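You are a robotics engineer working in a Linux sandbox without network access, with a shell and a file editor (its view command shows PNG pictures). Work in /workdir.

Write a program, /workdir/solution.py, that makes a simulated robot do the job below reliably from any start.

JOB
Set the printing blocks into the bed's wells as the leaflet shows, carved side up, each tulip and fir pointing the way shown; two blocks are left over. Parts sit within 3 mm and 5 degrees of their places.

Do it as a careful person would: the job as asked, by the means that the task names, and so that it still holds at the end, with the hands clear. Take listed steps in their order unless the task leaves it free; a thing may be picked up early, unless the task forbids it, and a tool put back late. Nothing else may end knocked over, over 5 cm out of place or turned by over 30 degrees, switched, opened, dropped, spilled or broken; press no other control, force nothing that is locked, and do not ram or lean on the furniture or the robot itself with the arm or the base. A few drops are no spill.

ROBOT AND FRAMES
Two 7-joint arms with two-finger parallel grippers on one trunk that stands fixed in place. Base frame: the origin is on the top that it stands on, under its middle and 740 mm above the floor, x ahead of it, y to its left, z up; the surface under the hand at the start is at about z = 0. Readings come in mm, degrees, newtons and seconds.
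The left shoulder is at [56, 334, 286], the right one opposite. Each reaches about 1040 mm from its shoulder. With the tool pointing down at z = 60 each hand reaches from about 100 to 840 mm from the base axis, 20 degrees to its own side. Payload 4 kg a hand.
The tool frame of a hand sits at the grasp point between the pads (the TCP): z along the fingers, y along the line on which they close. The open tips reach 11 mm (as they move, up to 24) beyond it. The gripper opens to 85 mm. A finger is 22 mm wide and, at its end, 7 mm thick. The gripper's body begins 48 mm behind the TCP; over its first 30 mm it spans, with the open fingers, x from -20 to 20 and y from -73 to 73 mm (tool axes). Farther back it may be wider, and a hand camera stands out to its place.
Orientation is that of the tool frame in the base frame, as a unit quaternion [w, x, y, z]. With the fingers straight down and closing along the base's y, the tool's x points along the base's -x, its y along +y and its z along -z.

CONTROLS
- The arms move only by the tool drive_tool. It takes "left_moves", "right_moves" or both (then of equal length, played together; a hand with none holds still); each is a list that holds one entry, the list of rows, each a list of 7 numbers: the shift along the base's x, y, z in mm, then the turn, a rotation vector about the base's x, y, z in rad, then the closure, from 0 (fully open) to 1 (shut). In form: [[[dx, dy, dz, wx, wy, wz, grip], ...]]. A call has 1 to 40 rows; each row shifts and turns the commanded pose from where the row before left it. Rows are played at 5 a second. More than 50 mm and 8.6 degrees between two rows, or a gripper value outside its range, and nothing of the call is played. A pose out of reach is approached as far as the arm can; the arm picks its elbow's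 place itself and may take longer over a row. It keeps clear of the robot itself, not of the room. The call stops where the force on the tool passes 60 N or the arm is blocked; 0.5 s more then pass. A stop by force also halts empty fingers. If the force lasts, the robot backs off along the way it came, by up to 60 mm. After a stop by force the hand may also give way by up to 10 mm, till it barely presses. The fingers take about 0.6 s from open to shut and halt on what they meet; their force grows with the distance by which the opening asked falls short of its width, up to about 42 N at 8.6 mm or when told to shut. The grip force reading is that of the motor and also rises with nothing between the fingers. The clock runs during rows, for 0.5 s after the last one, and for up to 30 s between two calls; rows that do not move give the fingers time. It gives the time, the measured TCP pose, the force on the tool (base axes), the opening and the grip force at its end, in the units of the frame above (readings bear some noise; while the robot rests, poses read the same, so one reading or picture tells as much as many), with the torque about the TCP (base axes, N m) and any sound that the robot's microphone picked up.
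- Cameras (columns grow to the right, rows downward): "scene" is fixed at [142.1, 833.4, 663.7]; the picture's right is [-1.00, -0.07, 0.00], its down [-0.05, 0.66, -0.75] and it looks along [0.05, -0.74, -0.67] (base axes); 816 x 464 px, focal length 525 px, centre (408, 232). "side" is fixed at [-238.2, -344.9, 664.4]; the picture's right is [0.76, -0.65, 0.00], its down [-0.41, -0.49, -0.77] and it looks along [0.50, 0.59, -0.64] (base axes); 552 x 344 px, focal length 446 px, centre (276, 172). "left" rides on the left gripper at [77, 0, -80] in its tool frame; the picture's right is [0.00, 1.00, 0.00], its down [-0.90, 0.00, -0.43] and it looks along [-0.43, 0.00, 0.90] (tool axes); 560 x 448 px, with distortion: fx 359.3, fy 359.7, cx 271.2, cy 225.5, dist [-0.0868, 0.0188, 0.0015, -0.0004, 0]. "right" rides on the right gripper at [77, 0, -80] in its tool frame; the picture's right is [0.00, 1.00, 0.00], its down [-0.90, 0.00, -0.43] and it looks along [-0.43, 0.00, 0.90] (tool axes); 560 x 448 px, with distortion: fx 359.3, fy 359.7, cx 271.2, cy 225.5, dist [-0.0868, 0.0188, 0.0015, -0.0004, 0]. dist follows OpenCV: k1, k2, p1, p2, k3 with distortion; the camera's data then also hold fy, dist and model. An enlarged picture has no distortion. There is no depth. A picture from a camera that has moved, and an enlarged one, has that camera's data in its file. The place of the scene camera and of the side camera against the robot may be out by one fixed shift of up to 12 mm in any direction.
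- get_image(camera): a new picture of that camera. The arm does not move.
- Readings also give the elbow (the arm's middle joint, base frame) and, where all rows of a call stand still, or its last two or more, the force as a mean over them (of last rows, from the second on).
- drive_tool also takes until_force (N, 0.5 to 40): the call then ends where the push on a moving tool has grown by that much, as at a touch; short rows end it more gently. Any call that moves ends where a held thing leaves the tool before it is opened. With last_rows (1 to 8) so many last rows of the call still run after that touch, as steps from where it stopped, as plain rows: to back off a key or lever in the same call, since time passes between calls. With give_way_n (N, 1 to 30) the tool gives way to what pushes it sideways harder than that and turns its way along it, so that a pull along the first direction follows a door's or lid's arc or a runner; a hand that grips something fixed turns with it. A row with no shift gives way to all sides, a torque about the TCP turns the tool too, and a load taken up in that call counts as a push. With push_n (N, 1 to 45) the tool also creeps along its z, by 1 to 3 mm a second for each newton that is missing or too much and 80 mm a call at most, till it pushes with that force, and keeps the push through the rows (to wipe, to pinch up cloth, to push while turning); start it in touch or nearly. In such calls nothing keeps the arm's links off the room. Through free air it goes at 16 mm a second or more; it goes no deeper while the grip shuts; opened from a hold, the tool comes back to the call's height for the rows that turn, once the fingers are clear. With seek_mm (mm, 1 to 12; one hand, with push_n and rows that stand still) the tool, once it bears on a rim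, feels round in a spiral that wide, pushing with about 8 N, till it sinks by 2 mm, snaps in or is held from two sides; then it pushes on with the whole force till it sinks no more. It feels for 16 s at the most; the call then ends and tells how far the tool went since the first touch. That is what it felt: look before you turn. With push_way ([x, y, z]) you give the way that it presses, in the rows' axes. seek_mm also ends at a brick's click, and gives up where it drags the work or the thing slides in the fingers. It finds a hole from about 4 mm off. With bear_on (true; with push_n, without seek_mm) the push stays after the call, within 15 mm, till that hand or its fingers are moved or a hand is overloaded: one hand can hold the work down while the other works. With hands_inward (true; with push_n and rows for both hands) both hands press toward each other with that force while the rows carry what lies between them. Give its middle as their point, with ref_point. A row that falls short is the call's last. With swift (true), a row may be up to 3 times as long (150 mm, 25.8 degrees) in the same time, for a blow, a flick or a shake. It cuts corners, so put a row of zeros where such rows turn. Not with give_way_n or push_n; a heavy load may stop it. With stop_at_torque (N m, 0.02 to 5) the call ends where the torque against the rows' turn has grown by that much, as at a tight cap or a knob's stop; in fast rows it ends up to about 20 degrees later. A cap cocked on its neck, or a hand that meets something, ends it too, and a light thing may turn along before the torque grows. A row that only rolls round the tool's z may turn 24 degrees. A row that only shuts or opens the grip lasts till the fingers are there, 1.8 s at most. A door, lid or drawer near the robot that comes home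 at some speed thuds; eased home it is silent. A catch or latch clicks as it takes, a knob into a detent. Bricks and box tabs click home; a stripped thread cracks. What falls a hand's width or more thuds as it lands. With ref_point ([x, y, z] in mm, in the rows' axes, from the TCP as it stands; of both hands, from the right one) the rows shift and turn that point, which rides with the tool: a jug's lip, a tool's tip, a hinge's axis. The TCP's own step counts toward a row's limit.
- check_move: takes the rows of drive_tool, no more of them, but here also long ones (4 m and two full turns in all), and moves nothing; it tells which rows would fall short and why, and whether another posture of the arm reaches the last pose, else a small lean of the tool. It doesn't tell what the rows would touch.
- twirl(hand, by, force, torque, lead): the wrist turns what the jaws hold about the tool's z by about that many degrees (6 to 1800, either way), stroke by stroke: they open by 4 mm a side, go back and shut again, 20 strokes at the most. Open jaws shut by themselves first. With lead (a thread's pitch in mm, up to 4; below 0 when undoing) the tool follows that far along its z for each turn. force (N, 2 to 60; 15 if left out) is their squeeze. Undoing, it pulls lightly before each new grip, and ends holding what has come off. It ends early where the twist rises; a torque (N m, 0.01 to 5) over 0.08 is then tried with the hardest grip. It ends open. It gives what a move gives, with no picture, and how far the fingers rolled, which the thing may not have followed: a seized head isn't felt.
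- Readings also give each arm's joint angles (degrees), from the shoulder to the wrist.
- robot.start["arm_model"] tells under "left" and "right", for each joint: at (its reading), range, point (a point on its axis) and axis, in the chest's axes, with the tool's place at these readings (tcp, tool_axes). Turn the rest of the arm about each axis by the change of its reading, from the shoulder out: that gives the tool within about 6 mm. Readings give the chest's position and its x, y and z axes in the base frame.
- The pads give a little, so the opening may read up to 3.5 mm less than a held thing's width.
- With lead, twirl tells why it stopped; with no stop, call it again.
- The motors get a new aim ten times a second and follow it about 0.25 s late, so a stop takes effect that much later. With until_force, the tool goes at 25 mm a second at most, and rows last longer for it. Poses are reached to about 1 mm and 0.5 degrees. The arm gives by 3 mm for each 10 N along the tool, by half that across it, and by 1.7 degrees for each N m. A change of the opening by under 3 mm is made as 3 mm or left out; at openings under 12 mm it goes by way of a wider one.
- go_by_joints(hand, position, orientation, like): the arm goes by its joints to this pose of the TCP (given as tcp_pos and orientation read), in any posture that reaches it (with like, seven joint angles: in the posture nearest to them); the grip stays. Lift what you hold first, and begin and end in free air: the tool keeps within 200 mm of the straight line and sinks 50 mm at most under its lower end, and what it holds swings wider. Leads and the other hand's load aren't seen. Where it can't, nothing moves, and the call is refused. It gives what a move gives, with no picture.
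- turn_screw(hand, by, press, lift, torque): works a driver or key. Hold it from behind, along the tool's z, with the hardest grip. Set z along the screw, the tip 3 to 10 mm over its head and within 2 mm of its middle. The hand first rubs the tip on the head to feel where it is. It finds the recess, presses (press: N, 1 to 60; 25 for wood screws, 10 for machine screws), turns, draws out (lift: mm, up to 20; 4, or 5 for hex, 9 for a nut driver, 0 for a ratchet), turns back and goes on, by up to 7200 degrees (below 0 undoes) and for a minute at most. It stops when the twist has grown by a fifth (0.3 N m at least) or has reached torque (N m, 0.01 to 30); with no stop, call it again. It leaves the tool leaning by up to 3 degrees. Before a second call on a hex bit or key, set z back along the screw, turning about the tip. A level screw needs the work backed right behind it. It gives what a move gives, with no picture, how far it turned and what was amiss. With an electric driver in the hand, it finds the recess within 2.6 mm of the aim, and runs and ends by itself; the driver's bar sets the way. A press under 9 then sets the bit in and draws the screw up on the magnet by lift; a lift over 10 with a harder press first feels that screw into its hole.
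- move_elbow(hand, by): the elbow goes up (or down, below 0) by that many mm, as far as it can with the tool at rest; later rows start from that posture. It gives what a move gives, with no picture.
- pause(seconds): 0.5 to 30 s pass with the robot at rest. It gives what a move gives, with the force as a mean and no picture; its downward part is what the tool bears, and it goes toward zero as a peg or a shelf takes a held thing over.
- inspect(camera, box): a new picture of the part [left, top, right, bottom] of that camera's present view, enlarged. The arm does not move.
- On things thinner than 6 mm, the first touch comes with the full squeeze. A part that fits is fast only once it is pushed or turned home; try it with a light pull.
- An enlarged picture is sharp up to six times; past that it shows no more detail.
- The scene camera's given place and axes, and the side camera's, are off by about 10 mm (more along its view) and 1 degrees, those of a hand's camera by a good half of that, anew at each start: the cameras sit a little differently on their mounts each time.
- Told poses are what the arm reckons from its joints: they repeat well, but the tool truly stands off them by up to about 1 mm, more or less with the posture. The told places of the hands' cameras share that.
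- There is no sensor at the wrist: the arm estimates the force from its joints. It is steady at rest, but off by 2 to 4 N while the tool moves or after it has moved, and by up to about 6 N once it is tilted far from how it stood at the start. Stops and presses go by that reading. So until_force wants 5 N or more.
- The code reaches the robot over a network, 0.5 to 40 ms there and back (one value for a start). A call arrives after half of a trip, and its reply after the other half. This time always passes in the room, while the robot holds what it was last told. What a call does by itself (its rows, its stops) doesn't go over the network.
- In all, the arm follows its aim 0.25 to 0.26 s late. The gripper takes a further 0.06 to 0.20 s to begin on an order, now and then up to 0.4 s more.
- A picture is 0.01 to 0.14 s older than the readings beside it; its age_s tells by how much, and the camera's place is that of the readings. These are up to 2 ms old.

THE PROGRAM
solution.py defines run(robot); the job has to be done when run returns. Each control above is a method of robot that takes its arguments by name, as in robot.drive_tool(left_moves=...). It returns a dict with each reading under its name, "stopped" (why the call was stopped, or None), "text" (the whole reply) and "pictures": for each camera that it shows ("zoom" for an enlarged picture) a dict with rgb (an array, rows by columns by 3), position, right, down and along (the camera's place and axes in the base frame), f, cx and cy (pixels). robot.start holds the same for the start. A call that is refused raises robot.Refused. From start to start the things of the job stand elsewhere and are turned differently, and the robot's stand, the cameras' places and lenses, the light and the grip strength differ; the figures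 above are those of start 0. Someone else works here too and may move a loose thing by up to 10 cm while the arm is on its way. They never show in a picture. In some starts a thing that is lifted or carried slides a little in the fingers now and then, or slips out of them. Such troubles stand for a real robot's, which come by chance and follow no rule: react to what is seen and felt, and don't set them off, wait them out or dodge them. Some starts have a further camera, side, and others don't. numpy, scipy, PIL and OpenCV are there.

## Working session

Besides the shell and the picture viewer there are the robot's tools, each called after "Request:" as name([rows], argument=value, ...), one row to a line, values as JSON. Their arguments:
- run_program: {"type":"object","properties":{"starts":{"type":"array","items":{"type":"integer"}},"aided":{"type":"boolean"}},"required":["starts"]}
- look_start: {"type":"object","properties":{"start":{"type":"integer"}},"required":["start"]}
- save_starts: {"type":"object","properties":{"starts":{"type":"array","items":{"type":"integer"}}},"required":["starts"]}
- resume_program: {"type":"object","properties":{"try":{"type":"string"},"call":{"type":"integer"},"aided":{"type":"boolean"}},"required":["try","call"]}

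Start 0 reads:
clock: 0.0
left_tcp_pos: [444.8, 312.9, 282.4]
left_orientation: [0.001, -0.002, 1.0, -0.001]
left_ft_force: [0.0, 0.0, 0.0]
left_moment: [0.0, 0.0, 0.0]
left_gripper_width: 85.2
left_gripper_force: 0.1
left_joint angles: [-47.4, 29.3, -75.3, 95.9, 29.0, 77.6, 147.2]
left_elbow: [188.0, 484.1, 656.0]
right_tcp_pos: [376.5, -2.6, 323.4]
right_orientation: [0.0, 0.0, 1.0, -0.001]
right_ft_force: [0.0, 0.0, 0.0]
right_moment: [0.0, 0.0, 0.0]
right_gripper_width: 85.2
right_gripper_force: 0.1
right_joint angles: [47.9, 20.1, 3.0, 78.7, -0.9, 81.3, 135.1]
right_elbow: [161.0, -226.0, 681.0]
chest position: [-0.1, -0.2, 285.8]
chest axes: [[1.0, 0.0, 0.0], [0.0, 1.0, 0.0], [0.0, 0.0, 1.0]]
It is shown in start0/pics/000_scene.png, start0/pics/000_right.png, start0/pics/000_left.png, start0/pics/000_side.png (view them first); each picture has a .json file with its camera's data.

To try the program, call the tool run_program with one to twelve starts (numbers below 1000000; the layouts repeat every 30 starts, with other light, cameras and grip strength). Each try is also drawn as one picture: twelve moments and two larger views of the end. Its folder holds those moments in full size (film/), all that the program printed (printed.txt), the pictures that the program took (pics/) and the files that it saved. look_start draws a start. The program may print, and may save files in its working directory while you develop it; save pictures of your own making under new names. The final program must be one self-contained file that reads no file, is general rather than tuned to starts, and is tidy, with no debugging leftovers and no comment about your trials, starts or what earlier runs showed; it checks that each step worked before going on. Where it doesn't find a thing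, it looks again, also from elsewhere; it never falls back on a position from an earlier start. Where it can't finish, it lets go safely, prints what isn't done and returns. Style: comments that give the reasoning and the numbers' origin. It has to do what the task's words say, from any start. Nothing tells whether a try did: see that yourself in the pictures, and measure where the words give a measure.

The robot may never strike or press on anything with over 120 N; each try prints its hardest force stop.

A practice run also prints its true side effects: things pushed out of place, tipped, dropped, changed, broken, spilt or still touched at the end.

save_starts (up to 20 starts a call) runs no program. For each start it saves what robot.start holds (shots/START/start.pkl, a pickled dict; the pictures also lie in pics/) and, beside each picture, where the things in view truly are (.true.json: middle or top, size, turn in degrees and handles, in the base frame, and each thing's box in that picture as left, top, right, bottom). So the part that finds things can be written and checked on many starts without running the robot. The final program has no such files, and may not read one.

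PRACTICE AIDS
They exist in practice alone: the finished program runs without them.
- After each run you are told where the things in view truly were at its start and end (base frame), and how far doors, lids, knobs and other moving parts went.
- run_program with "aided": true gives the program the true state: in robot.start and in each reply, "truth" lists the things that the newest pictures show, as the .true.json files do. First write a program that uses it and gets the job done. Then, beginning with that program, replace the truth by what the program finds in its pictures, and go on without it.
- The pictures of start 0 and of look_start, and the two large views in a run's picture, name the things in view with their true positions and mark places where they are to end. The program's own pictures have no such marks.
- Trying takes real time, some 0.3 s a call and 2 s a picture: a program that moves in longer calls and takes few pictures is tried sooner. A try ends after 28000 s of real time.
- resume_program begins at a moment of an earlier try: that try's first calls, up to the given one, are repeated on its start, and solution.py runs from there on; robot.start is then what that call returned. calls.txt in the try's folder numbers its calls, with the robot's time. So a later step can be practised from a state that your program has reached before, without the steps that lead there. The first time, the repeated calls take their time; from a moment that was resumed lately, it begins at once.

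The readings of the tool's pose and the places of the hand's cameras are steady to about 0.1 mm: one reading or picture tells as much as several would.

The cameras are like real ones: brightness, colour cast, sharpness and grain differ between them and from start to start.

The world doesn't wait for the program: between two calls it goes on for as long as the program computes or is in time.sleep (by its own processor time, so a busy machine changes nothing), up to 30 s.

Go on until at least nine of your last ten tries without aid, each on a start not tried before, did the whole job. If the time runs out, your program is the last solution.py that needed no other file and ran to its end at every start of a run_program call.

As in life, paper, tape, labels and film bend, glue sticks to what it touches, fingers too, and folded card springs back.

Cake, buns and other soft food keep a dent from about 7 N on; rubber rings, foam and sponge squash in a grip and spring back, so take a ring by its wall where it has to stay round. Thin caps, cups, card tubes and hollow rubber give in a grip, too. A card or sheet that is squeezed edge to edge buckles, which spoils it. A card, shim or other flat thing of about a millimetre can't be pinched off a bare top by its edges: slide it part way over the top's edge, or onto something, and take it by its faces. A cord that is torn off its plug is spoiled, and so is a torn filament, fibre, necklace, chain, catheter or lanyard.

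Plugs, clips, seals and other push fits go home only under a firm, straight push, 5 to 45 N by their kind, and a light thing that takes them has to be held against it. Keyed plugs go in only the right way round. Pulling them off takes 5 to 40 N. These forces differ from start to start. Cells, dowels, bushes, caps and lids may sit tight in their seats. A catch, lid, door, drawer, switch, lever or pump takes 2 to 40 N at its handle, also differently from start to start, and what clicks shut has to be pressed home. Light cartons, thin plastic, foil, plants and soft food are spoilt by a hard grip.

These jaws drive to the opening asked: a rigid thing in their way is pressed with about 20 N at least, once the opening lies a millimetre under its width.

```bash
cd /workdir; ls -laR . | head -50; cat start0/pics/*.json; nproc; free -g; python3 -c "import cv2,scipy,numpy;print(cv2.__version__,scipy.__version__,numpy.__version__)"
```

```text
.:
total 16
drwxr-xr-x  4 agent agent 4096 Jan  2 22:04 .
drwxr-xr-x 22 root  root  4096 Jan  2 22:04 ..
drwxr-xr-x  2 agent agent 4096 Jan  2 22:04 pics
drwxr-xr-x  3 agent agent 4096 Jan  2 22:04 start0

./pics:
total 8
drwxr-xr-x 2 agent agent 4096 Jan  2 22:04 .
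drwxr-xr-x 4 agent agent 4096 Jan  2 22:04 ..

./start0:
total 12
drwxr-xr-x 3 agent agent 4096 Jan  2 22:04 .
drwxr-xr-x 4 agent agent 4096 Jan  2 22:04 ..
drwxr-xr-x 2 agent agent 4096 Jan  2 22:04 pics

./start0/pics:
total 1520
drwxr-xr-x 2 agent agent   4096 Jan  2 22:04 .
drwxr-xr-x 3 agent agent   4096 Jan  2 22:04 ..
-rw-r--r-- 1 agent agent    272 Jan  1  1970 000_left.json
-rw-r--r-- 1 agent agent 297400 Jan  1  1970 000_left.png
-rw-r--r-- 1 agent agent    272 Jan  1  1970 000_right.json
-rw-r--r-- 1 agent agent 333933 Jan  1  1970 000_right.png
-rw-r--r-- 1 agent agent    196 Jan  1  1970 000_scene.json
-rw-r--r-- 1 agent agent 536935 Jan  1  1970 000_scene.png
-rw-r--r-- 1 agent agent    194 Jan  1  1970 000_side.json
-rw-r--r-- 1 agent agent 353773 Jan  1  1970 000_side.png
{"position": [367.7, 312.2, 363.2], "right": [-0.0029, 1.0, -0.0001], "down": [0.9023, 0.0026, 0.4311], "along": [0.4311, 0.0012, -0.9023], "f": 359.3, "cx": 271.2, "cy": 225.5, "fy": 359.7, "dist": [-0.0868, 0.0188, 0.0015, -0.0004, 0], "model": "radial", "age_s": 0.035}{"position": [299.5, -2.9, 403.2], "right": [0.0006, 1.0, -0.0006], "down": [0.9027, -0.0003, 0.4301], "along": [0.4301, -0.0008, -0.9027], "f": 359.3, "cx": 271.2, "cy": 225.5, "fy": 359.7, "dist": [-0.0868, 0.0188, 0.0015, -0.0004, 0], "model": "radial", "age_s": 0.021}{"position": [142.1, 833.4, 663.7], "right": [-0.9973, -0.0733, 0.0], "down": [-0.0488, 0.6645, -0.7457], "along": [0.0546, -0.7437, -0.6663], "f": 524.6, "cx": 408.0, "cy": 232.0, "age_s": 0.057}{"position": [-238.2, -344.9, 664.4], "right": [0.7602, -0.6496, 0.0], "down": [-0.4147, -0.4853, -0.7697], "along": [0.5, 0.5852, -0.6384], "f": 445.7, "cx": 276.0, "cy": 172.0, "age_s": 0.103}2
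               total        used        free      shared  buff/cache   available
Mem:               3           0           3           0           0           3
Swap:              0           0           0
4.12.0 1.16.1 2.3.5
```

View /workdir/start0/pics/000_scene.png

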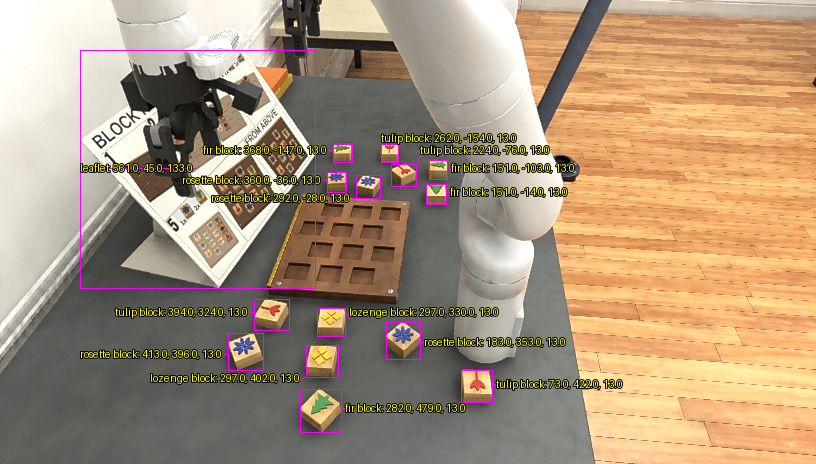

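View /workdir/start0/pics/000_right.png

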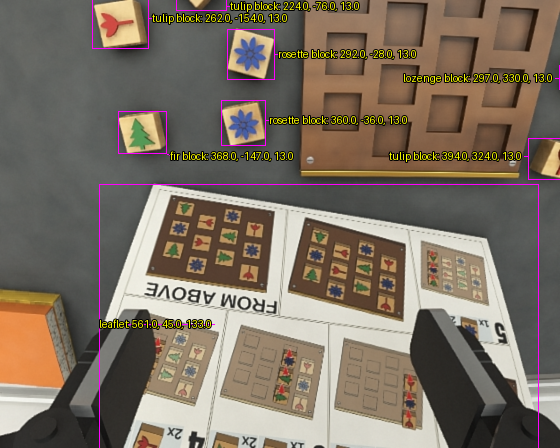

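View /workdir/start0/pics/000_left.png

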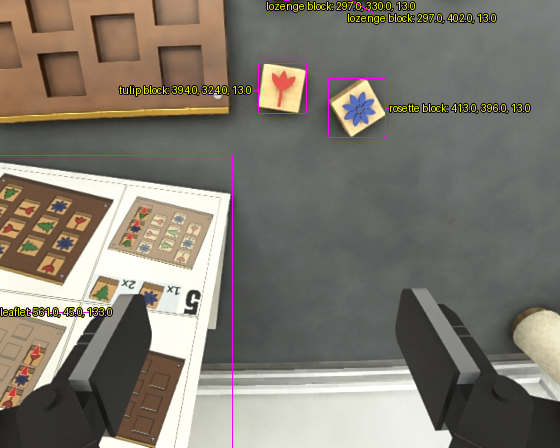

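View /workdir/start0/pics/000_side.png

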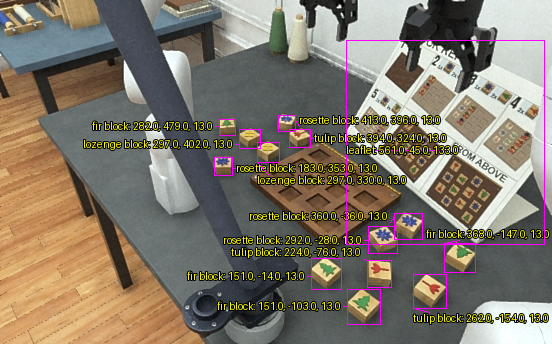

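Request:
save_starts(starts=[0,1,2,3,4,5,6,7,8,9,10,11,12,13,14,15,16,17,18,19])

```text
shots/0: start.pkl, pics/000_scene.true.json, pics/000_right.true.json, pics/000_left.true.json, pics/000_side.true.json
shots/1: start.pkl, pics/000_scene.true.json, pics/000_right.true.json, pics/000_left.true.json, pics/000_side.true.json
shots/2: start.pkl, pics/000_scene.true.json, pics/000_right.true.json, pics/000_left.true.json, pics/000_side.true.json
shots/3: start.pkl, pics/000_scene.true.json, pics/000_right.true.json, pics/000_left.true.json, pics/000_side.true.json
shots/4: start.pkl, pics/000_scene.true.json, pics/000_right.true.json, pics/000_left.true.json, pics/000_side.true.json
shots/5: start.pkl, pics/000_scene.true.json, pics/000_right.true.json, pics/000_left.true.json, pics/000_side.true.json
shots/6: start.pkl, pics/000_scene.true.json, pics/000_right.true.json, pics/000_left.true.json, pics/000_side.true.json
shots/7: start.pkl, pics/000_scene.true.json, pics/000_right.true.json, pics/000_left.true.json, pics/000_side.true.json
shots/8: start.pkl, pics/000_scene.true.json, pics/000_right.true.json, pics/000_left.true.json, pics/000_side.true.json
shots/9: start.pkl, pics/000_scene.true.json, pics/000_right.true.json, pics/000_left.true.json, pics/000_side.true.json
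shots/10: start.pkl, pics/000_scene.true.json, pics/000_right.true.json, pics/000_left.true.json, pics/000_side.true.json
shots/11: start.pkl, pics/000_scene.true.json, pics/000_right.true.json, pics/000_left.true.json, pics/000_side.true.json
shots/12: start.pkl, pics/000_scene.true.json, pics/000_right.true.json, pics/000_left.true.json, pics/000_side.true.json
shots/13: start.pkl, pics/000_scene.true.json, pics/000_right.true.json, pics/000_left.true.json, pics/000_side.true.json
shots/14: start.pkl, pics/000_scene.true.json, pics/000_right.true.json, pics/000_left.true.json, pics/000_side.true.json
shots/15: start.pkl, pics/000_scene.true.json, pics/000_right.true.json, pics/000_left.true.json, pics/000_side.true.json
shots/16: start.pkl, pics/000_scene.true.json, pics/000_right.true.json, pics/000_left.true.json, pics/000_side.true.json
shots/17: start.pkl, pics/000_scene.true.json, pics/000_right.true.json, pics/000_left.true.json, pics/000_side.true.json
shots/18: start.pkl, pics/000_scene.true.json, pics/000_right.true.json, pics/000_left.true.json, pics/000_side.true.json
shots/19: start.pkl, pics/000_scene.true.json, pics/000_right.true.json, pics/000_left.true.json, pics/000_side.true.json
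```

Request:
save_starts(starts=[20,21,22,23,24,25,26,27,28,29,30,31,32,33,60,61])

```text
shots/20: start.pkl, pics/000_scene.true.json, pics/000_right.true.json, pics/000_left.true.json, pics/000_side.true.json
shots/21: start.pkl, pics/000_scene.true.json, pics/000_right.true.json, pics/000_left.true.json, pics/000_side.true.json
shots/22: start.pkl, pics/000_scene.true.json, pics/000_right.true.json, pics/000_left.true.json, pics/000_side.true.json
shots/23: start.pkl, pics/000_scene.true.json, pics/000_right.true.json, pics/000_left.true.json, pics/000_side.true.json
shots/24: start.pkl, pics/000_scene.true.json, pics/000_right.true.json, pics/000_left.true.json, pics/000_side.true.json
shots/25: start.pkl, pics/000_scene.true.json, pics/000_right.true.json, pics/000_left.true.json, pics/000_side.true.json
shots/26: start.pkl, pics/000_scene.true.json, pics/000_right.true.json, pics/000_left.true.json, pics/000_side.true.json
shots/27: start.pkl, pics/000_scene.true.json, pics/000_right.true.json, pics/000_left.true.json, pics/000_side.true.json
shots/28: start.pkl, pics/000_scene.true.json, pics/000_right.true.json, pics/000_left.true.json, pics/000_side.true.json
shots/29: start.pkl, pics/000_scene.true.json, pics/000_right.true.json, pics/000_left.true.json, pics/000_side.true.json
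shots/30: start.pkl, pics/000_scene.true.json, pics/000_right.true.json, pics/000_left.true.json, pics/000_side.true.json
shots/31: start.pkl, pics/000_scene.true.json, pics/000_right.true.json, pics/000_left.true.json, pics/000_side.true.json
shots/32: start.pkl, pics/000_scene.true.json, pics/000_right.true.json, pics/000_left.true.json, pics/000_side.true.json
shots/33: start.pkl, pics/000_scene.true.json, pics/000_right.true.json, pics/000_left.true.json, pics/000_side.true.json
shots/60: start.pkl, pics/000_scene.true.json, pics/000_right.true.json, pics/000_left.true.json, pics/000_side.true.json
shots/61: start.pkl, pics/000_scene.true.json, pics/000_right.true.json, pics/000_left.true.json, pics/000_side.true.json
```

```bash
cd /workdir; ls shots/0 shots/0/pics; cat shots/0/pics/000_scene.true.json; python3 -c "
import pickle
s=pickle.load(open('shots/0/start.pkl','rb'))
for k,v in s.items():
    if k=='pictures':
        for c,p in v.items(): print(c,{a:(b if a!='rgb' else b.shape) for a,b in p.items()})
    else: print(k,':',v)
"
```

```text
shots/0:
pics
start.pkl

shots/0/pics:
000_left.json
000_left.png
000_left.true.json
000_right.json
000_right.png
000_right.true.json
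000_scene.json
000_scene.png
000_scene.true.json
000_side.json
000_side.png
000_side.true.json
{"time_s": 0.0, "things": [{"name": "tulip block", "centre": [224.0, -76.0, 13.0], "size": [38.0, 38.0, 26.0], "yaw": 42.0, "tilt": 0, "foot_top_z": [0.0, 26.0], "box": [391, 164, 416, 186]}, {"name": "rosette block", "centre": [360.0, -36.0, 13.0], "size": [38.0, 38.0, 26.0], "yaw": 12.0, "tilt": 0, "foot_top_z": [0.0, 26.0], "box": [327, 172, 346, 192]}, {"name": "tulip block", "centre": [394.0, 324.0, 13.0], "size": [38.0, 38.0, 26.0], "yaw": 80.0, "tilt": 0, "foot_top_z": [0.0, 26.0], "box": [254, 299, 289, 330]}, {"name": "fir block", "centre": [151.0, -103.0, 13.0], "size": [38.0, 38.0, 26.0], "yaw": -85.0, "tilt": 0, "foot_top_z": [0.0, 26.0], "box": [429, 160, 447, 179]}, {"name": "fir block", "centre": [368.0, -147.0, 13.0], "size": [38.0, 38.0, 26.0], "yaw": 96.0, "tilt": 0, "foot_top_z": [0.0, 26.0], "box": [333, 144, 352, 162]}, {"name": "rosette block", "centre": [292.0, -28.0, 13.0], "size": [38.0, 38.0, 26.0], "yaw": -15.0, "tilt": 0, "foot_top_z": [0.0, 26.0], "box": [356, 175, 380, 198]}, {"name": "rosette block", "centre": [183.0, 353.0, 13.0], "size": [38.0, 38.0, 26.0], "yaw": 53.0, "tilt": 0, "foot_top_z": [0.0, 26.0], "box": [386, 322, 420, 359]}, {"name": "tulip block", "centre": [262.0, -154.0, 13.0], "size": [38.0, 38.0, 26.0], "yaw": -175.0, "tilt": 0, "foot_top_z": [0.0, 26.0], "box": [381, 144, 398, 162]}, {"name": "tulip block", "centre": [73.0, 422.0, 13.0], "size": [38.0, 38.0, 26.0], "yaw": 4.0, "tilt": 0, "foot_top_z": [0.0, 26.0], "box": [461, 370, 492, 402]}, {"name": "fir block", "centre": [151.0, -14.0, 13.0], "size": [38.0, 38.0, 26.0], "yaw": 5.0, "tilt": 0, "foot_top_z": [0.0, 26.0], "box": [426, 184, 446, 204]}, {"name": "rosette block",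 "centre": [413.0, 396.0, 13.0], "size": [38.0, 38.0, 26.0], "yaw": 124.0, "tilt": 0, "foot_top_z": [0.0, 26.0], "box": [228, 333, 263, 370]}, {"name": "fir block", "centre": [282.0, 479.0, 13.0], "size": [38.0, 38.0, 26.0], "yaw": -31.0, "tilt": 0, "foot_top_z": [0.0, 26.0], "box": [300, 389, 341, 432]}, {"name": "leaflet", "centre": [561.0, 45.0, 133.0], "size": [420.0, 193.0, 265.0], "yaw": -100.0, "tilt": 0, "foot_top_z": [0.0, 265.0], "box": [80, 50, 315, 288]}, {"name": "lozenge block", "centre": [297.0, 330.0, 13.0], "size": [38.0, 38.0, 26.0], "yaw": 95.0, "tilt": 0, "foot_top_z": [0.0, 26.0], "box": [317, 308, 345, 336]}, {"name": "lozenge block", "centre": [297.0, 402.0, 13.0], "size": [38.0, 38.0, 26.0], "yaw": 91.0, "tilt": 0, "foot_top_z": [0.0, 26.0], "box": [306, 345, 338, 377]}]}stopped : None
text : clock: 0.0
left_tcp_pos: [444.8, 312.9, 282.4]
left_orientation: [0.001, -0.002, 1.0, -0.001]
left_ft_force: [0.0, 0.0, 0.0]
left_moment: [0.0, 0.0, 0.0]
left_gripper_width: 85.2
left_gripper_force: 0.1
left_joint angles: [-47.4, 29.3, -75.3, 95.9, 29.0, 77.6, 147.2]
left_elbow: [188.0, 484.1, 656.0]
right_tcp_pos: [376.5, -2.6, 323.4]
right_orientation: [0.0, 0.0, 1.0, -0.001]
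right_ft_force: [0.0, 0.0, 0.0]
right_moment: [0.0, 0.0, 0.0]
right_gripper_width: 85.2
right_gripper_force: 0.1
right_joint angles: [47.9, 20.1, 3.0, 78.7, -0.9, 81.3, 135.1]
right_elbow: [161.0, -226.0, 681.0]
chest position: [-0.1, -0.2, 285.8]
chest axes: [[1.0, 0.0, 0.0], [0.0, 1.0, 0.0], [0.0, 0.0, 1.0]]
clock : 0.0
left_tcp_pos : [444.8, 312.9, 282.4]
left_orientation : [0.001, -0.002, 1.0, -0.001]
left_ft_force : [0.0, 0.0, 0.0]
left_moment : [0.0, 0.0, 0.0]
left_gripper_width : 85.2
left_gripper_force : 0.1
left_joint angles : [-47.4, 29.3, -75.3, 95.9, 29.0, 77.6, 147.2]
left_elbow : [188.0, 484.1, 656.0]
right_tcp_pos : [376.5, -2.6, 323.4]
right_orientation : [0.0, 0.0, 1.0, -0.001]
right_ft_force : [0.0, 0.0, 0.0]
right_moment : [0.0, 0.0, 0.0]
right_gripper_width : 85.2
right_gripper_force : 0.1
right_joint angles : [47.9, 20.1, 3.0, 78.7, -0.9, 81.3, 135.1]
right_elbow : [161.0, -226.0, 681.0]
chest position : [-0.1, -0.2, 285.8]
chest axes : [[1.0, 0.0, 0.0], [0.0, 1.0, 0.0], [0.0, 0.0, 1.0]]
scene {'position': array([142.1, 833.4, 663.7]), 'right': array([-0.9973, -0.0733,  0.    ]), 'down': array([-0.0488,  0.6645, -0.7457]), 'along': array([ 0.0546, -0.7437, -0.6663]), 'f': 524.6, 'cx': 408.0, 'cy': 232.0, 'age_s': 0.057, 'rgb': (464, 816, 3)}
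right {'position': array([299.5,  -2.9, 403.2]), 'right': array([ 6.e-04,  1.e+00, -6.e-04]), 'down': array([ 9.027e-01, -3.000e-04,  4.301e-01]), 'along': array([ 4.301e-01, -8.000e-04, -9.027e-01]), 'f': 359.3, 'cx': 271.2, 'cy': 225.5, 'fy': 359.7, 'dist': array([-0.0868,  0.0188,  0.0015, -0.0004,  0.    ]), 'model': 'radial', 'age_s': 0.021, 'rgb': (448, 560, 3)}
left {'position': array([367.7, 312.2, 363.2]), 'right': array([-2.9e-03,  1.0e+00, -1.0e-04]), 'down': array([0.9023, 0.0026, 0.4311]), 'along': array([ 0.4311,  0.0012, -0.9023]), 'f': 359.3, 'cx': 271.2, 'cy': 225.5, 'fy': 359.7, 'dist': array([-0.0868,  0.0188,  0.0015, -0.0004,  0.    ]), 'model': 'radial', 'age_s': 0.035, 'rgb': (448, 560, 3)}
side {'position': array([-238.2, -344.9,  664.4]), 'right': array([ 0.7602, -0.6496,  0.    ]), 'down': array([-0.4147, -0.4853, -0.7697]), 'along': array([ 0.5   ,  0.5852, -0.6384]), 'f': 445.7, 'cx': 276.0, 'cy': 172.0, 'age_s': 0.103, 'rgb': (344, 552, 3)}
arm_model : {'left': {'at': [-47.36, 29.29, -75.3, 95.93, 28.98, 77.55, 147.16], 'range': [[-175.0, 175.0], [-126.0, 126.0], [-175.0, 175.0], [2.0, 145.0], [-175.0, 175.0], [-117.0, 117.0], [-175.0, 175.0]], 'point': [[60.0, 330.0, -128.3], [56.0, 333.6, 0.0], [121.1, 413.7, 183.5], [188.3, 484.3, 370.0], [357.3, 369.4, 328.5], [444.4, 313.4, 305.9], [444.6, 313.1, 138.5]], 'axis': [[0.0, 0.0, -1.0], [-0.7356, 0.6774, 0.0], [0.3314, 0.3598, 0.8722], [0.3849, 0.7925, -0.4732], [0.8226, -0.527, -0.2136], [0.5395, 0.842, 0.0001], [0.0018, -0.001, -1.0]], 'slides': [False, False, False, False, False, False, False], 'tcp': [444.8, 313.0, -3.6], 'tool_axes': [[-1.0, -0.0034, -0.0018], [-0.0034, 1.0, -0.001], [0.0018, -0.001, -1.0]]}, 'right': {'at': [47.86, 20.07, 2.98, 78.73, -0.94, 81.3, 135.08], 'range': [[-175.0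, 175.0], [-126.0, 126.0], [-175.0, 175.0], [2.0, 145.0], [-175.0, 175.0], [-117.0, 117.0], [-175.0, 175.0]], 'point': [[60.0, -330.0, -128.3], [64.0, -333.6, 0.0], [117.1, -284.4, 197.6], [161.1, -226.3, 395.1], [302.5, -76.4, 363.2], [376.5, -2.4, 347.1], [376.5, -2.7, 179.6]], 'axis': [[0.0, 0.0, 1.0], [-0.7415, 0.671, 0.0], [-0.2302, -0.2544, -0.9393], [-0.7077, 0.7063, -0.0179], [-0.7001, -0.6976, 0.1525], [-0.706, 0.7082, -0.0017], [-0.0004, 0.0021, 1.0]], 'slides': [False, False, False, False, False, False, False], 'tcp': [376.5, -2.9, 37.6], 'tool_axes': [[-1.0, 0.0001, -0.0004], [0.0001, 1.0, -0.0021], [0.0004, -0.0021, -1.0]]}}
```

```bash
cd /workdir; mkdir -p v; cat > sheet.py <<'E'
import pickle,cv2,numpy as np,sys
def load(i): return pickle.load(open(f'shots/{i}/start.pkl','rb'))
for g in range(0,30,6):
    ims=[]
    for i in range(g,g+6):
        s=load(i); im=s['pictures']['scene']['rgb'][:,:,::-1].copy()
        im=cv2.resize(im,(816,464))
        cv2.putText(im,str(i),(5,25),0,1,(0,0,255),2); ims.append(im)
    cv2.imwrite(f'v/sc{g}.png',np.vstack([np.hstack(ims[k:k+2]) for k in (0,2,4)]))
import json
for i in list(range(34))+[60,61]:
    s=load(i)
    T={}
    for c in s['pictures']:
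        for t in json.load(open(f'shots/{i}/pics/000_{c}.true.json'))['things']:
            T[(t['name'],tuple(t['centre']))]=t
    B=[t for t in T.values() if 'block' in t['name']]
    P=np.array([t['centre'] for t in B])
    from collections import Counter
    print(i,list(s['pictures']),len(B),dict(Counter(t['name'][:3] for t in B)),P.min(0),P.max(0),set(tuple(t['size']) for t in B),set(t['tilt'] for t in B))
    print('    ',[(t['name'],t['centre'],t['size'],t['yaw']) for t in T.values() if 'block' not in t['name']], s['left_tcp_pos'],s['right_tcp_pos'],s['chest position'])
E
python3 sheet.py
```

```text
0 ['scene', 'right', 'left', 'side'] 14 {'tul': 4, 'ros': 4, 'fir': 4, 'loz': 2} [  73. -154.   13.] [413. 479.  13.] {(38.0, 38.0, 26.0)} {0}
     [('leaflet', [561.0, 45.0, 133.0], [420.0, 193.0, 265.0], -100.0)] [444.8, 312.9, 282.4] [376.5, -2.6, 323.4] [-0.1, -0.2, 285.8]
1 ['scene', 'right', 'left', 'side'] 14 {'tul': 4, 'ros': 4, 'fir': 4, 'loz': 2} [ 40. -23.  13.] [640. 578.  13.] {(38.0, 38.0, 26.0)} {0}
     [('leaflet', [593.0, 9.0, 133.0], [420.0, 193.0, 265.0], -144.0)] [434.5, 459.6, 350.4] [370.1, 69.1, 324.0] [0.1, 0.0, 285.8]
2 ['scene', 'right', 'left', 'side'] 13 {'tul': 4, 'ros': 4, 'fir': 3, 'loz': 2} [  93. -308.   13.] [399. 388.  13.] {(38.0, 38.0, 26.0)} {0}
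     [('leaflet', [559.0, 39.0, 133.0], [420.0, 193.0, 265.0], -87.0), ('sample ledger', [660.0, -508.0, 30.0], [195.0, 140.0, 21.0], -94.0), ('sample ledger', [660.0, -515.0, 10.0], [210.0, 150.0, 20.0], -94.0)] [536.7, 86.9, 255.3] [432.1, -454.0, 260.9] [-0.0, -0.1, 285.7]
3 ['scene', 'right', 'left', 'side'] 14 {'tul': 4, 'ros': 4, 'fir': 4, 'loz': 2} [ 12. -18.  13.] [701. 531.  13.] {(38.0, 38.0, 26.0)} {0}
     [('leaflet', [505.0, -2.0, 133.0], [420.0, 193.0, 265.0], -134.0)] [410.9, 498.2, 312.3] [373.9, 42.2, 304.0] [0.3, -0.1, 285.8]
4 ['scene', 'right', 'left', 'side'] 14 {'tul': 4, 'ros': 4, 'fir': 4, 'loz': 2} [  94. -199.   13.] [413. 511.  13.] {(38.0, 38.0, 26.0)} {0}
     [('leaflet', [600.0, 71.0, 133.0], [420.0, 193.0, 265.0], -97.0), ('sample ledger', [660.0, -408.0, 30.0], [195.0, 140.0, 21.0], -94.0)] [480.4, 253.8, 290.0] [502.1, -207.6, 281.2] [0.1, -0.0, 285.8]
5 ['scene', 'right', 'left', 'side'] 12 {'tul': 4, 'ros': 4, 'fir': 4} [ 136. -262.   13.] [421. 402.  13.] {(38.0, 38.0, 26.0)} {0}
     [('leaflet', [575.0, 118.0, 133.0], [420.0, 193.0, 265.0], -89.0), ('sample ledger', [660.0, -508.0, 30.0], [195.0, 140.0, 21.0], -94.0), ('sample ledger', [660.0, -515.0, 10.0], [210.0, 150.0, 20.0], -94.0)] [542.4, 29.5, 348.2] [447.7, -402.3, 342.9] [0.0, -0.1, 285.6]
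6 ['scene', 'right', 'left', 'side'] 14 {'tul': 4, 'ros': 4, 'fir': 4, 'loz': 2} [  13. -157.   13.] [409. 474.  13.] {(38.0, 38.0, 26.0)} {0}
     [('leaflet', [601.0, 250.0, 133.0], [420.0, 193.0, 265.0], -95.0), ('linen cop', [700.0, 670.0, 75.0], [68.0, 65.0, 150.0], 40.0)] [433.4, 408.9, 300.1] [374.6, -36.7, 342.7] [-0.0, 0.0, 285.6]
7 ['scene', 'right', 'left', 'side'] 13 {'tul': 4, 'ros': 4, 'fir': 4, 'loz': 1} [ -36. -525.   13.] [624.  52.  13.] {(38.0, 38.0, 26.0)} {0}
     [('leaflet', [496.0, 93.0, 133.0], [420.0, 193.0, 265.0], -42.0)] [542.3, -35.3, 288.8] [425.7, -524.9, 343.5] [-0.1, -0.1, 286.0]
8 ['scene', 'right', 'left', 'side'] 14 {'tul': 4, 'ros': 4, 'fir': 4, 'loz': 2} [  31. -544.   13.] [656.  86.  13.] {(38.0, 38.0, 26.0)} {0}
     [('leaflet', [672.0, -118.0, 133.0], [420.0, 193.0, 265.0], -49.0)] [376.0, -3.9, 246.5] [364.9, -489.6, 328.4] [0.1, -0.1, 286.0]
9 ['scene', 'right', 'left', 'side'] 14 {'tul': 4, 'ros': 4, 'fir': 4, 'loz': 2} [  91. -169.   13.] [418. 453.  13.] {(38.0, 38.0, 26.0)} {0}
     [('leaflet', [606.0, 232.0, 133.0], [420.0, 193.0, 265.0], -93.0), ('linen cop', [700.0, 670.0, 75.0], [68.0, 65.0, 150.0], 40.0)] [437.5, 513.6, 344.6] [375.7, -19.0, 250.3] [0.0, 0.0, 285.8]
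10 ['scene', 'right', 'left', 'side'] 14 {'tul': 4, 'ros': 4, 'fir': 4, 'loz': 2} [ -46. -512.   13.] [601.  91.  13.] {(38.0, 38.0, 26.0)} {0}
     [('leaflet', [510.0, 28.0, 133.0], [420.0, 193.0, 265.0], -64.0)] [376.2, -18.1, 255.3] [450.5, -521.0, 284.2] [-0.1, -0.0, 285.9]
11 ['scene', 'right', 'left', 'side'] 14 {'tul': 4, 'ros': 4, 'fir': 4, 'loz': 2} [ 96. -55.  13.] [644. 647.  13.] {(38.0, 38.0, 26.0)} {0}
     [('leaflet', [584.0, 77.0, 133.0], [420.0, 193.0, 265.0], -121.0)] [407.2, 476.8, 290.6] [373.0, 46.4, 252.6] [-0.1, -0.2, 285.8]
12 ['scene', 'right', 'left', 'side'] 14 {'tul': 4, 'ros': 4, 'fir': 4, 'loz': 2} [109. -41.  13.] [621. 547.  13.] {(38.0, 38.0, 26.0)} {0}
     [('leaflet', [574.0, 26.0, 133.0], [420.0, 193.0, 265.0], -130.0)] [429.1, 546.8, 331.6] [376.8, 3.5, 253.9] [-0.0, 0.0, 285.7]
13 ['scene', 'right', 'left', 'side'] 13 {'tul': 4, 'ros': 4, 'fir': 4, 'loz': 1} [ 114. -231.   13.] [519. 522.  13.] {(38.0, 38.0, 26.0)} {0}
     [('leaflet', [578.0, 13.0, 133.0], [420.0, 193.0, 265.0], -103.0), ('sample ledger', [660.0, -458.0, 30.0], [195.0, 140.0, 21.0], -94.0), ('sample ledger', [660.0, -465.0, 10.0], [210.0, 150.0, 20.0], -94.0)] [442.0, 126.7, 320.0] [476.9, -260.5, 263.8] [0.2, -0.0, 285.8]
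14 ['scene', 'right', 'left', 'side'] 14 {'tul': 4, 'ros': 4, 'fir': 4, 'loz': 2} [  52. -235.   13.] [455. 416.  13.] {(38.0, 38.0, 26.0)} {0}
     [('leaflet', [553.0, -60.0, 133.0], [420.0, 193.0, 265.0], -83.0), ('linen cop', [700.0, 570.0, 75.0], [68.0, 65.0, 150.0], 40.0)] [496.0, 222.2, 243.1] [431.8, -156.5, 309.1] [-0.1, -0.1, 285.7]
15 ['scene', 'right', 'left', 'side'] 13 {'tul': 4, 'ros': 4, 'fir': 4, 'loz': 1} [  95. -227.   13.] [418. 401.  13.] {(38.0, 38.0, 26.0)} {0}
     [('leaflet', [578.0, -60.0, 133.0], [420.0, 193.0, 265.0], -91.0), ('sample ledger', [660.0, -508.0, 30.0], [195.0, 140.0, 21.0], -94.0), ('sample ledger', [660.0, -515.0, 10.0], [210.0, 150.0, 20.0], -94.0)] [541.8, 40.1, 329.8] [459.7, -290.3, 322.3] [-0.1, 0.1, 285.8]
16 ['scene', 'right', 'left', 'side'] 13 {'tul': 4, 'ros': 4, 'fir': 4, 'loz': 1} [  43. -249.   13.] [416. 395.  13.] {(38.0, 38.0, 26.0)} {0}
     [('leaflet', [587.0, 132.0, 133.0], [420.0, 193.0, 265.0], -83.0), ('sample ledger', [660.0, -508.0, 30.0], [195.0, 140.0, 21.0], -94.0), ('sample ledger', [660.0, -515.0, 10.0], [210.0, 150.0, 20.0], -94.0)] [535.4, 91.1, 264.1] [540.5, -390.5, 287.2] [-0.1, 0.1, 285.7]
17 ['scene', 'right', 'left', 'side'] 14 {'tul': 4, 'ros': 4, 'fir': 4, 'loz': 2} [ 111. -221.   13.] [446. 511.  13.] {(38.0, 38.0, 26.0)} {0}
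     [('leaflet', [588.0, 84.0, 133.0], [420.0, 193.0, 265.0], -88.0)] [466.4, 279.2, 278.7] [368.4, -75.7, 322.6] [-0.1, 0.2, 285.9]
18 ['scene', 'right', 'left', 'side'] 14 {'tul': 4, 'ros': 4, 'fir': 4, 'loz': 2} [  98. -189.   13.] [416. 520.  13.] {(38.0, 38.0, 26.0)} {0}
     [('leaflet', [581.0, 147.0, 133.0], [420.0, 193.0, 265.0], -96.0), ('linen cop', [700.0, 670.0, 75.0], [68.0, 65.0, 150.0], 40.0)] [488.1, 356.0, 290.8] [446.1, -111.5, 291.8] [0.1, -0.0, 285.9]
19 ['scene', 'right', 'left', 'side'] 13 {'tul': 4, 'ros': 4, 'fir': 4, 'loz': 1} [  72. -621.   13.] [702.   7.  13.] {(38.0, 38.0, 26.0)} {0}
     [('leaflet', [634.0, -66.0, 133.0], [420.0, 193.0, 265.0], -46.0)] [537.3, -82.0, 326.5] [430.7, -483.1, 265.1] [-0.0, -0.1, 286.0]
20 ['scene', 'right', 'left', 'side'] 12 {'tul': 4, 'ros': 4, 'fir': 4} [ -99. -497.   13.] [560. 132.  13.] {(38.0, 38.0, 26.0)} {0}
     [('leaflet', [585.0, -43.0, 133.0], [420.0, 193.0, 265.0], -35.0)] [538.4, -66.7, 317.7] [461.3, -492.1, 313.7] [-0.0, 0.1, 285.7]
21 ['scene', 'right', 'left', 'side'] 14 {'tul': 4, 'ros': 4, 'fir': 4, 'loz': 2} [18. -6. 13.] [656. 578.  13.] {(38.0, 38.0, 26.0)} {0}
     [('leaflet', [545.0, -16.0, 133.0], [420.0, 193.0, 265.0], -136.0)] [443.5, 526.7, 325.6] [374.2, 40.2, 243.5] [-0.0, 0.1, 285.8]
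22 ['scene', 'right', 'left', 'side'] 14 {'tul': 4, 'ros': 4, 'fir': 4, 'loz': 2} [ 139. -247.   13.] [527. 574.  13.] {(38.0, 38.0, 26.0)} {0}
     [('leaflet', [553.0, 14.0, 133.0], [420.0, 193.0, 265.0], -94.0), ('sample ledger', [660.0, -408.0, 30.0], [195.0, 140.0, 21.0], -94.0)] [404.5, 220.4, 335.7] [438.6, -137.8, 254.6] [0.0, -0.0, 285.9]
23 ['scene', 'right', 'left', 'side'] 14 {'tul': 4, 'ros': 4, 'fir': 4, 'loz': 2} [  53. -255.   13.] [479. 450.  13.] {(38.0, 38.0, 26.0)} {0}
     [('leaflet', [562.0, 168.0, 133.0], [420.0, 193.0, 265.0], -79.0), ('sample ledger', [660.0, -408.0, 30.0], [195.0, 140.0, 21.0], -94.0)] [429.2, 165.5, 306.5] [438.0, -138.5, 276.7] [-0.2, -0.2, 285.7]
24 ['scene', 'right', 'left', 'side'] 12 {'tul': 4, 'ros': 4, 'fir': 4} [ -27. -494.   13.] [559.  55.  13.] {(38.0, 38.0, 26.0)} {0}
     [('leaflet', [590.0, -68.0, 133.0], [420.0, 193.0, 265.0], -47.0)] [543.5, -1.2, 317.1] [483.9, -519.3, 331.6] [0.0, 0.0, 286.0]
25 ['scene', 'right', 'left', 'side'] 12 {'tul': 4, 'ros': 4, 'fir': 4} [ 115. -387.   13.] [496. 413.  13.] {(38.0, 38.0, 26.0)} {0}
     [('leaflet', [619.0, 5.0, 133.0], [420.0, 193.0, 265.0], -96.0), ('sample ledger', [660.0, -508.0, 30.0], [195.0, 140.0, 21.0], -94.0), ('sample ledger', [660.0, -515.0, 10.0], [210.0, 150.0, 20.0], -94.0)] [542.5, -37.5, 336.9] [398.3, -370.7, 302.0] [-0.1, 0.0, 285.7]
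26 ['scene', 'right', 'left', 'side'] 14 {'tul': 4, 'ros': 4, 'fir': 4, 'loz': 2} [  74. -189.   13.] [471. 469.  13.] {(38.0, 38.0, 26.0)} {0}
     [('leaflet', [605.0, 241.0, 133.0], [420.0, 193.0, 265.0], -85.0), ('sample ledger', [660.0, -408.0, 30.0], [195.0, 140.0, 21.0], -94.0)] [403.7, 221.6, 333.4] [438.3, -139.2, 308.1] [0.0, 0.0, 285.7]
27 ['scene', 'right', 'left', 'side'] 12 {'tul': 4, 'ros': 4, 'fir': 4} [  22. -250.   13.] [469. 328.  13.] {(38.0, 38.0, 26.0)} {0}
     [('leaflet', [577.0, 165.0, 133.0], [420.0, 193.0, 265.0], -78.0)] [542.5, 37.0, 338.7] [363.7, -282.4, 331.4] [-0.0, -0.0, 285.8]
28 ['scene', 'right', 'left', 'side'] 12 {'tul': 4, 'ros': 4, 'fir': 4} [ -68. -609.   13.] [509.  58.  13.] {(38.0, 38.0, 26.0)} {0}
     [('leaflet', [470.0, -32.0, 133.0], [420.0, 193.0, 265.0], -38.0)] [543.1, -7.5, 322.2] [399.1, -540.7, 310.2] [0.1, 0.0, 285.9]
29 ['scene', 'right', 'left', 'side'] 12 {'tul': 4, 'ros': 4, 'fir': 4} [  77. -238.   13.] [495. 373.  13.] {(38.0, 38.0, 26.0)} {0}
     [('leaflet', [571.0, -38.0, 133.0], [420.0, 193.0, 265.0], -93.0), ('sample ledger', [660.0, -508.0, 30.0], [195.0, 140.0, 21.0], -94.0), ('sample ledger', [660.0, -515.0, 10.0], [210.0, 150.0, 20.0], -94.0)] [542.3, 33.8, 338.2] [448.2, -408.5, 305.8] [-0.1, -0.1, 285.7]
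30 ['scene', 'right', 'left', 'side'] 14 {'tul': 4, 'ros': 4, 'fir': 4, 'loz': 2} [  73. -154.   13.] [413. 479.  13.] {(38.0, 38.0, 26.0)} {0}
     [('leaflet', [561.0, 45.0, 133.0], [420.0, 193.0, 265.0], -100.0)] [428.1, 334.6, 304.8] [372.1, -54.6, 309.0] [0.1, -0.1, 285.7]
31 ['scene', 'right', 'left', 'side'] 14 {'tul': 4, 'ros': 4, 'fir': 4, 'loz': 2} [ 40. -23.  13.] [640. 578.  13.] {(38.0, 38.0, 26.0)} {0}
     [('leaflet', [593.0, 9.0, 133.0], [420.0, 193.0, 265.0], -144.0)] [414.1, 628.4, 272.8] [376.5, 2.0, 252.6] [0.1, 0.1, 285.7]
32 ['scene', 'right', 'left', 'side'] 12 {'tul': 4, 'ros': 4, 'fir': 4} [  32. -308.   13.] [399. 388.  13.] {(38.0, 38.0, 26.0)} {0}
     [('leaflet', [559.0, 39.0, 133.0], [420.0, 193.0, 265.0], -87.0), ('sample ledger', [660.0, -508.0, 30.0], [195.0, 140.0, 21.0], -94.0), ('sample ledger', [660.0, -515.0, 10.0], [210.0, 150.0, 20.0], -94.0)] [543.1, -13.4, 312.9] [513.8, -423.4, 265.5] [0.1, -0.1, 285.8]
33 ['scene', 'right', 'left', 'side'] 14 {'tul': 4, 'ros': 4, 'fir': 4, 'loz': 2} [ 12. -18.  13.] [701. 531.  13.] {(38.0, 38.0, 26.0)} {0}
     [('leaflet', [505.0, -2.0, 133.0], [420.0, 193.0, 265.0], -134.0)] [409.1, 631.2, 333.6] [369.0, 72.5, 321.3] [0.1, 0.0, 285.6]
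60 ['scene', 'right', 'left', 'side'] 14 {'tul': 4, 'ros': 4, 'fir': 4, 'loz': 2} [  73. -154.   13.] [413. 479.  13.] {(38.0, 38.0, 26.0)} {0}
     [('leaflet', [561.0, 45.0, 133.0], [420.0, 193.0, 265.0], -100.0), ('linen cop', [700.0, 670.0, 75.0], [68.0, 65.0, 150.0], 40.0)] [498.4, 396.2, 253.6] [451.0, -91.8, 306.9] [-0.2, 0.0, 285.8]
61 ['scene', 'right', 'left', 'side'] 14 {'tul': 4, 'ros': 4, 'fir': 4, 'loz': 2} [ 40. -23.  13.] [640. 578.  13.] {(38.0, 38.0, 26.0)} {0}
     [('leaflet', [593.0, 9.0, 133.0], [420.0, 193.0, 265.0], -144.0)] [421.0, 557.1, 330.4] [376.0, 17.6, 296.8] [0.1, 0.0, 285.9]
```

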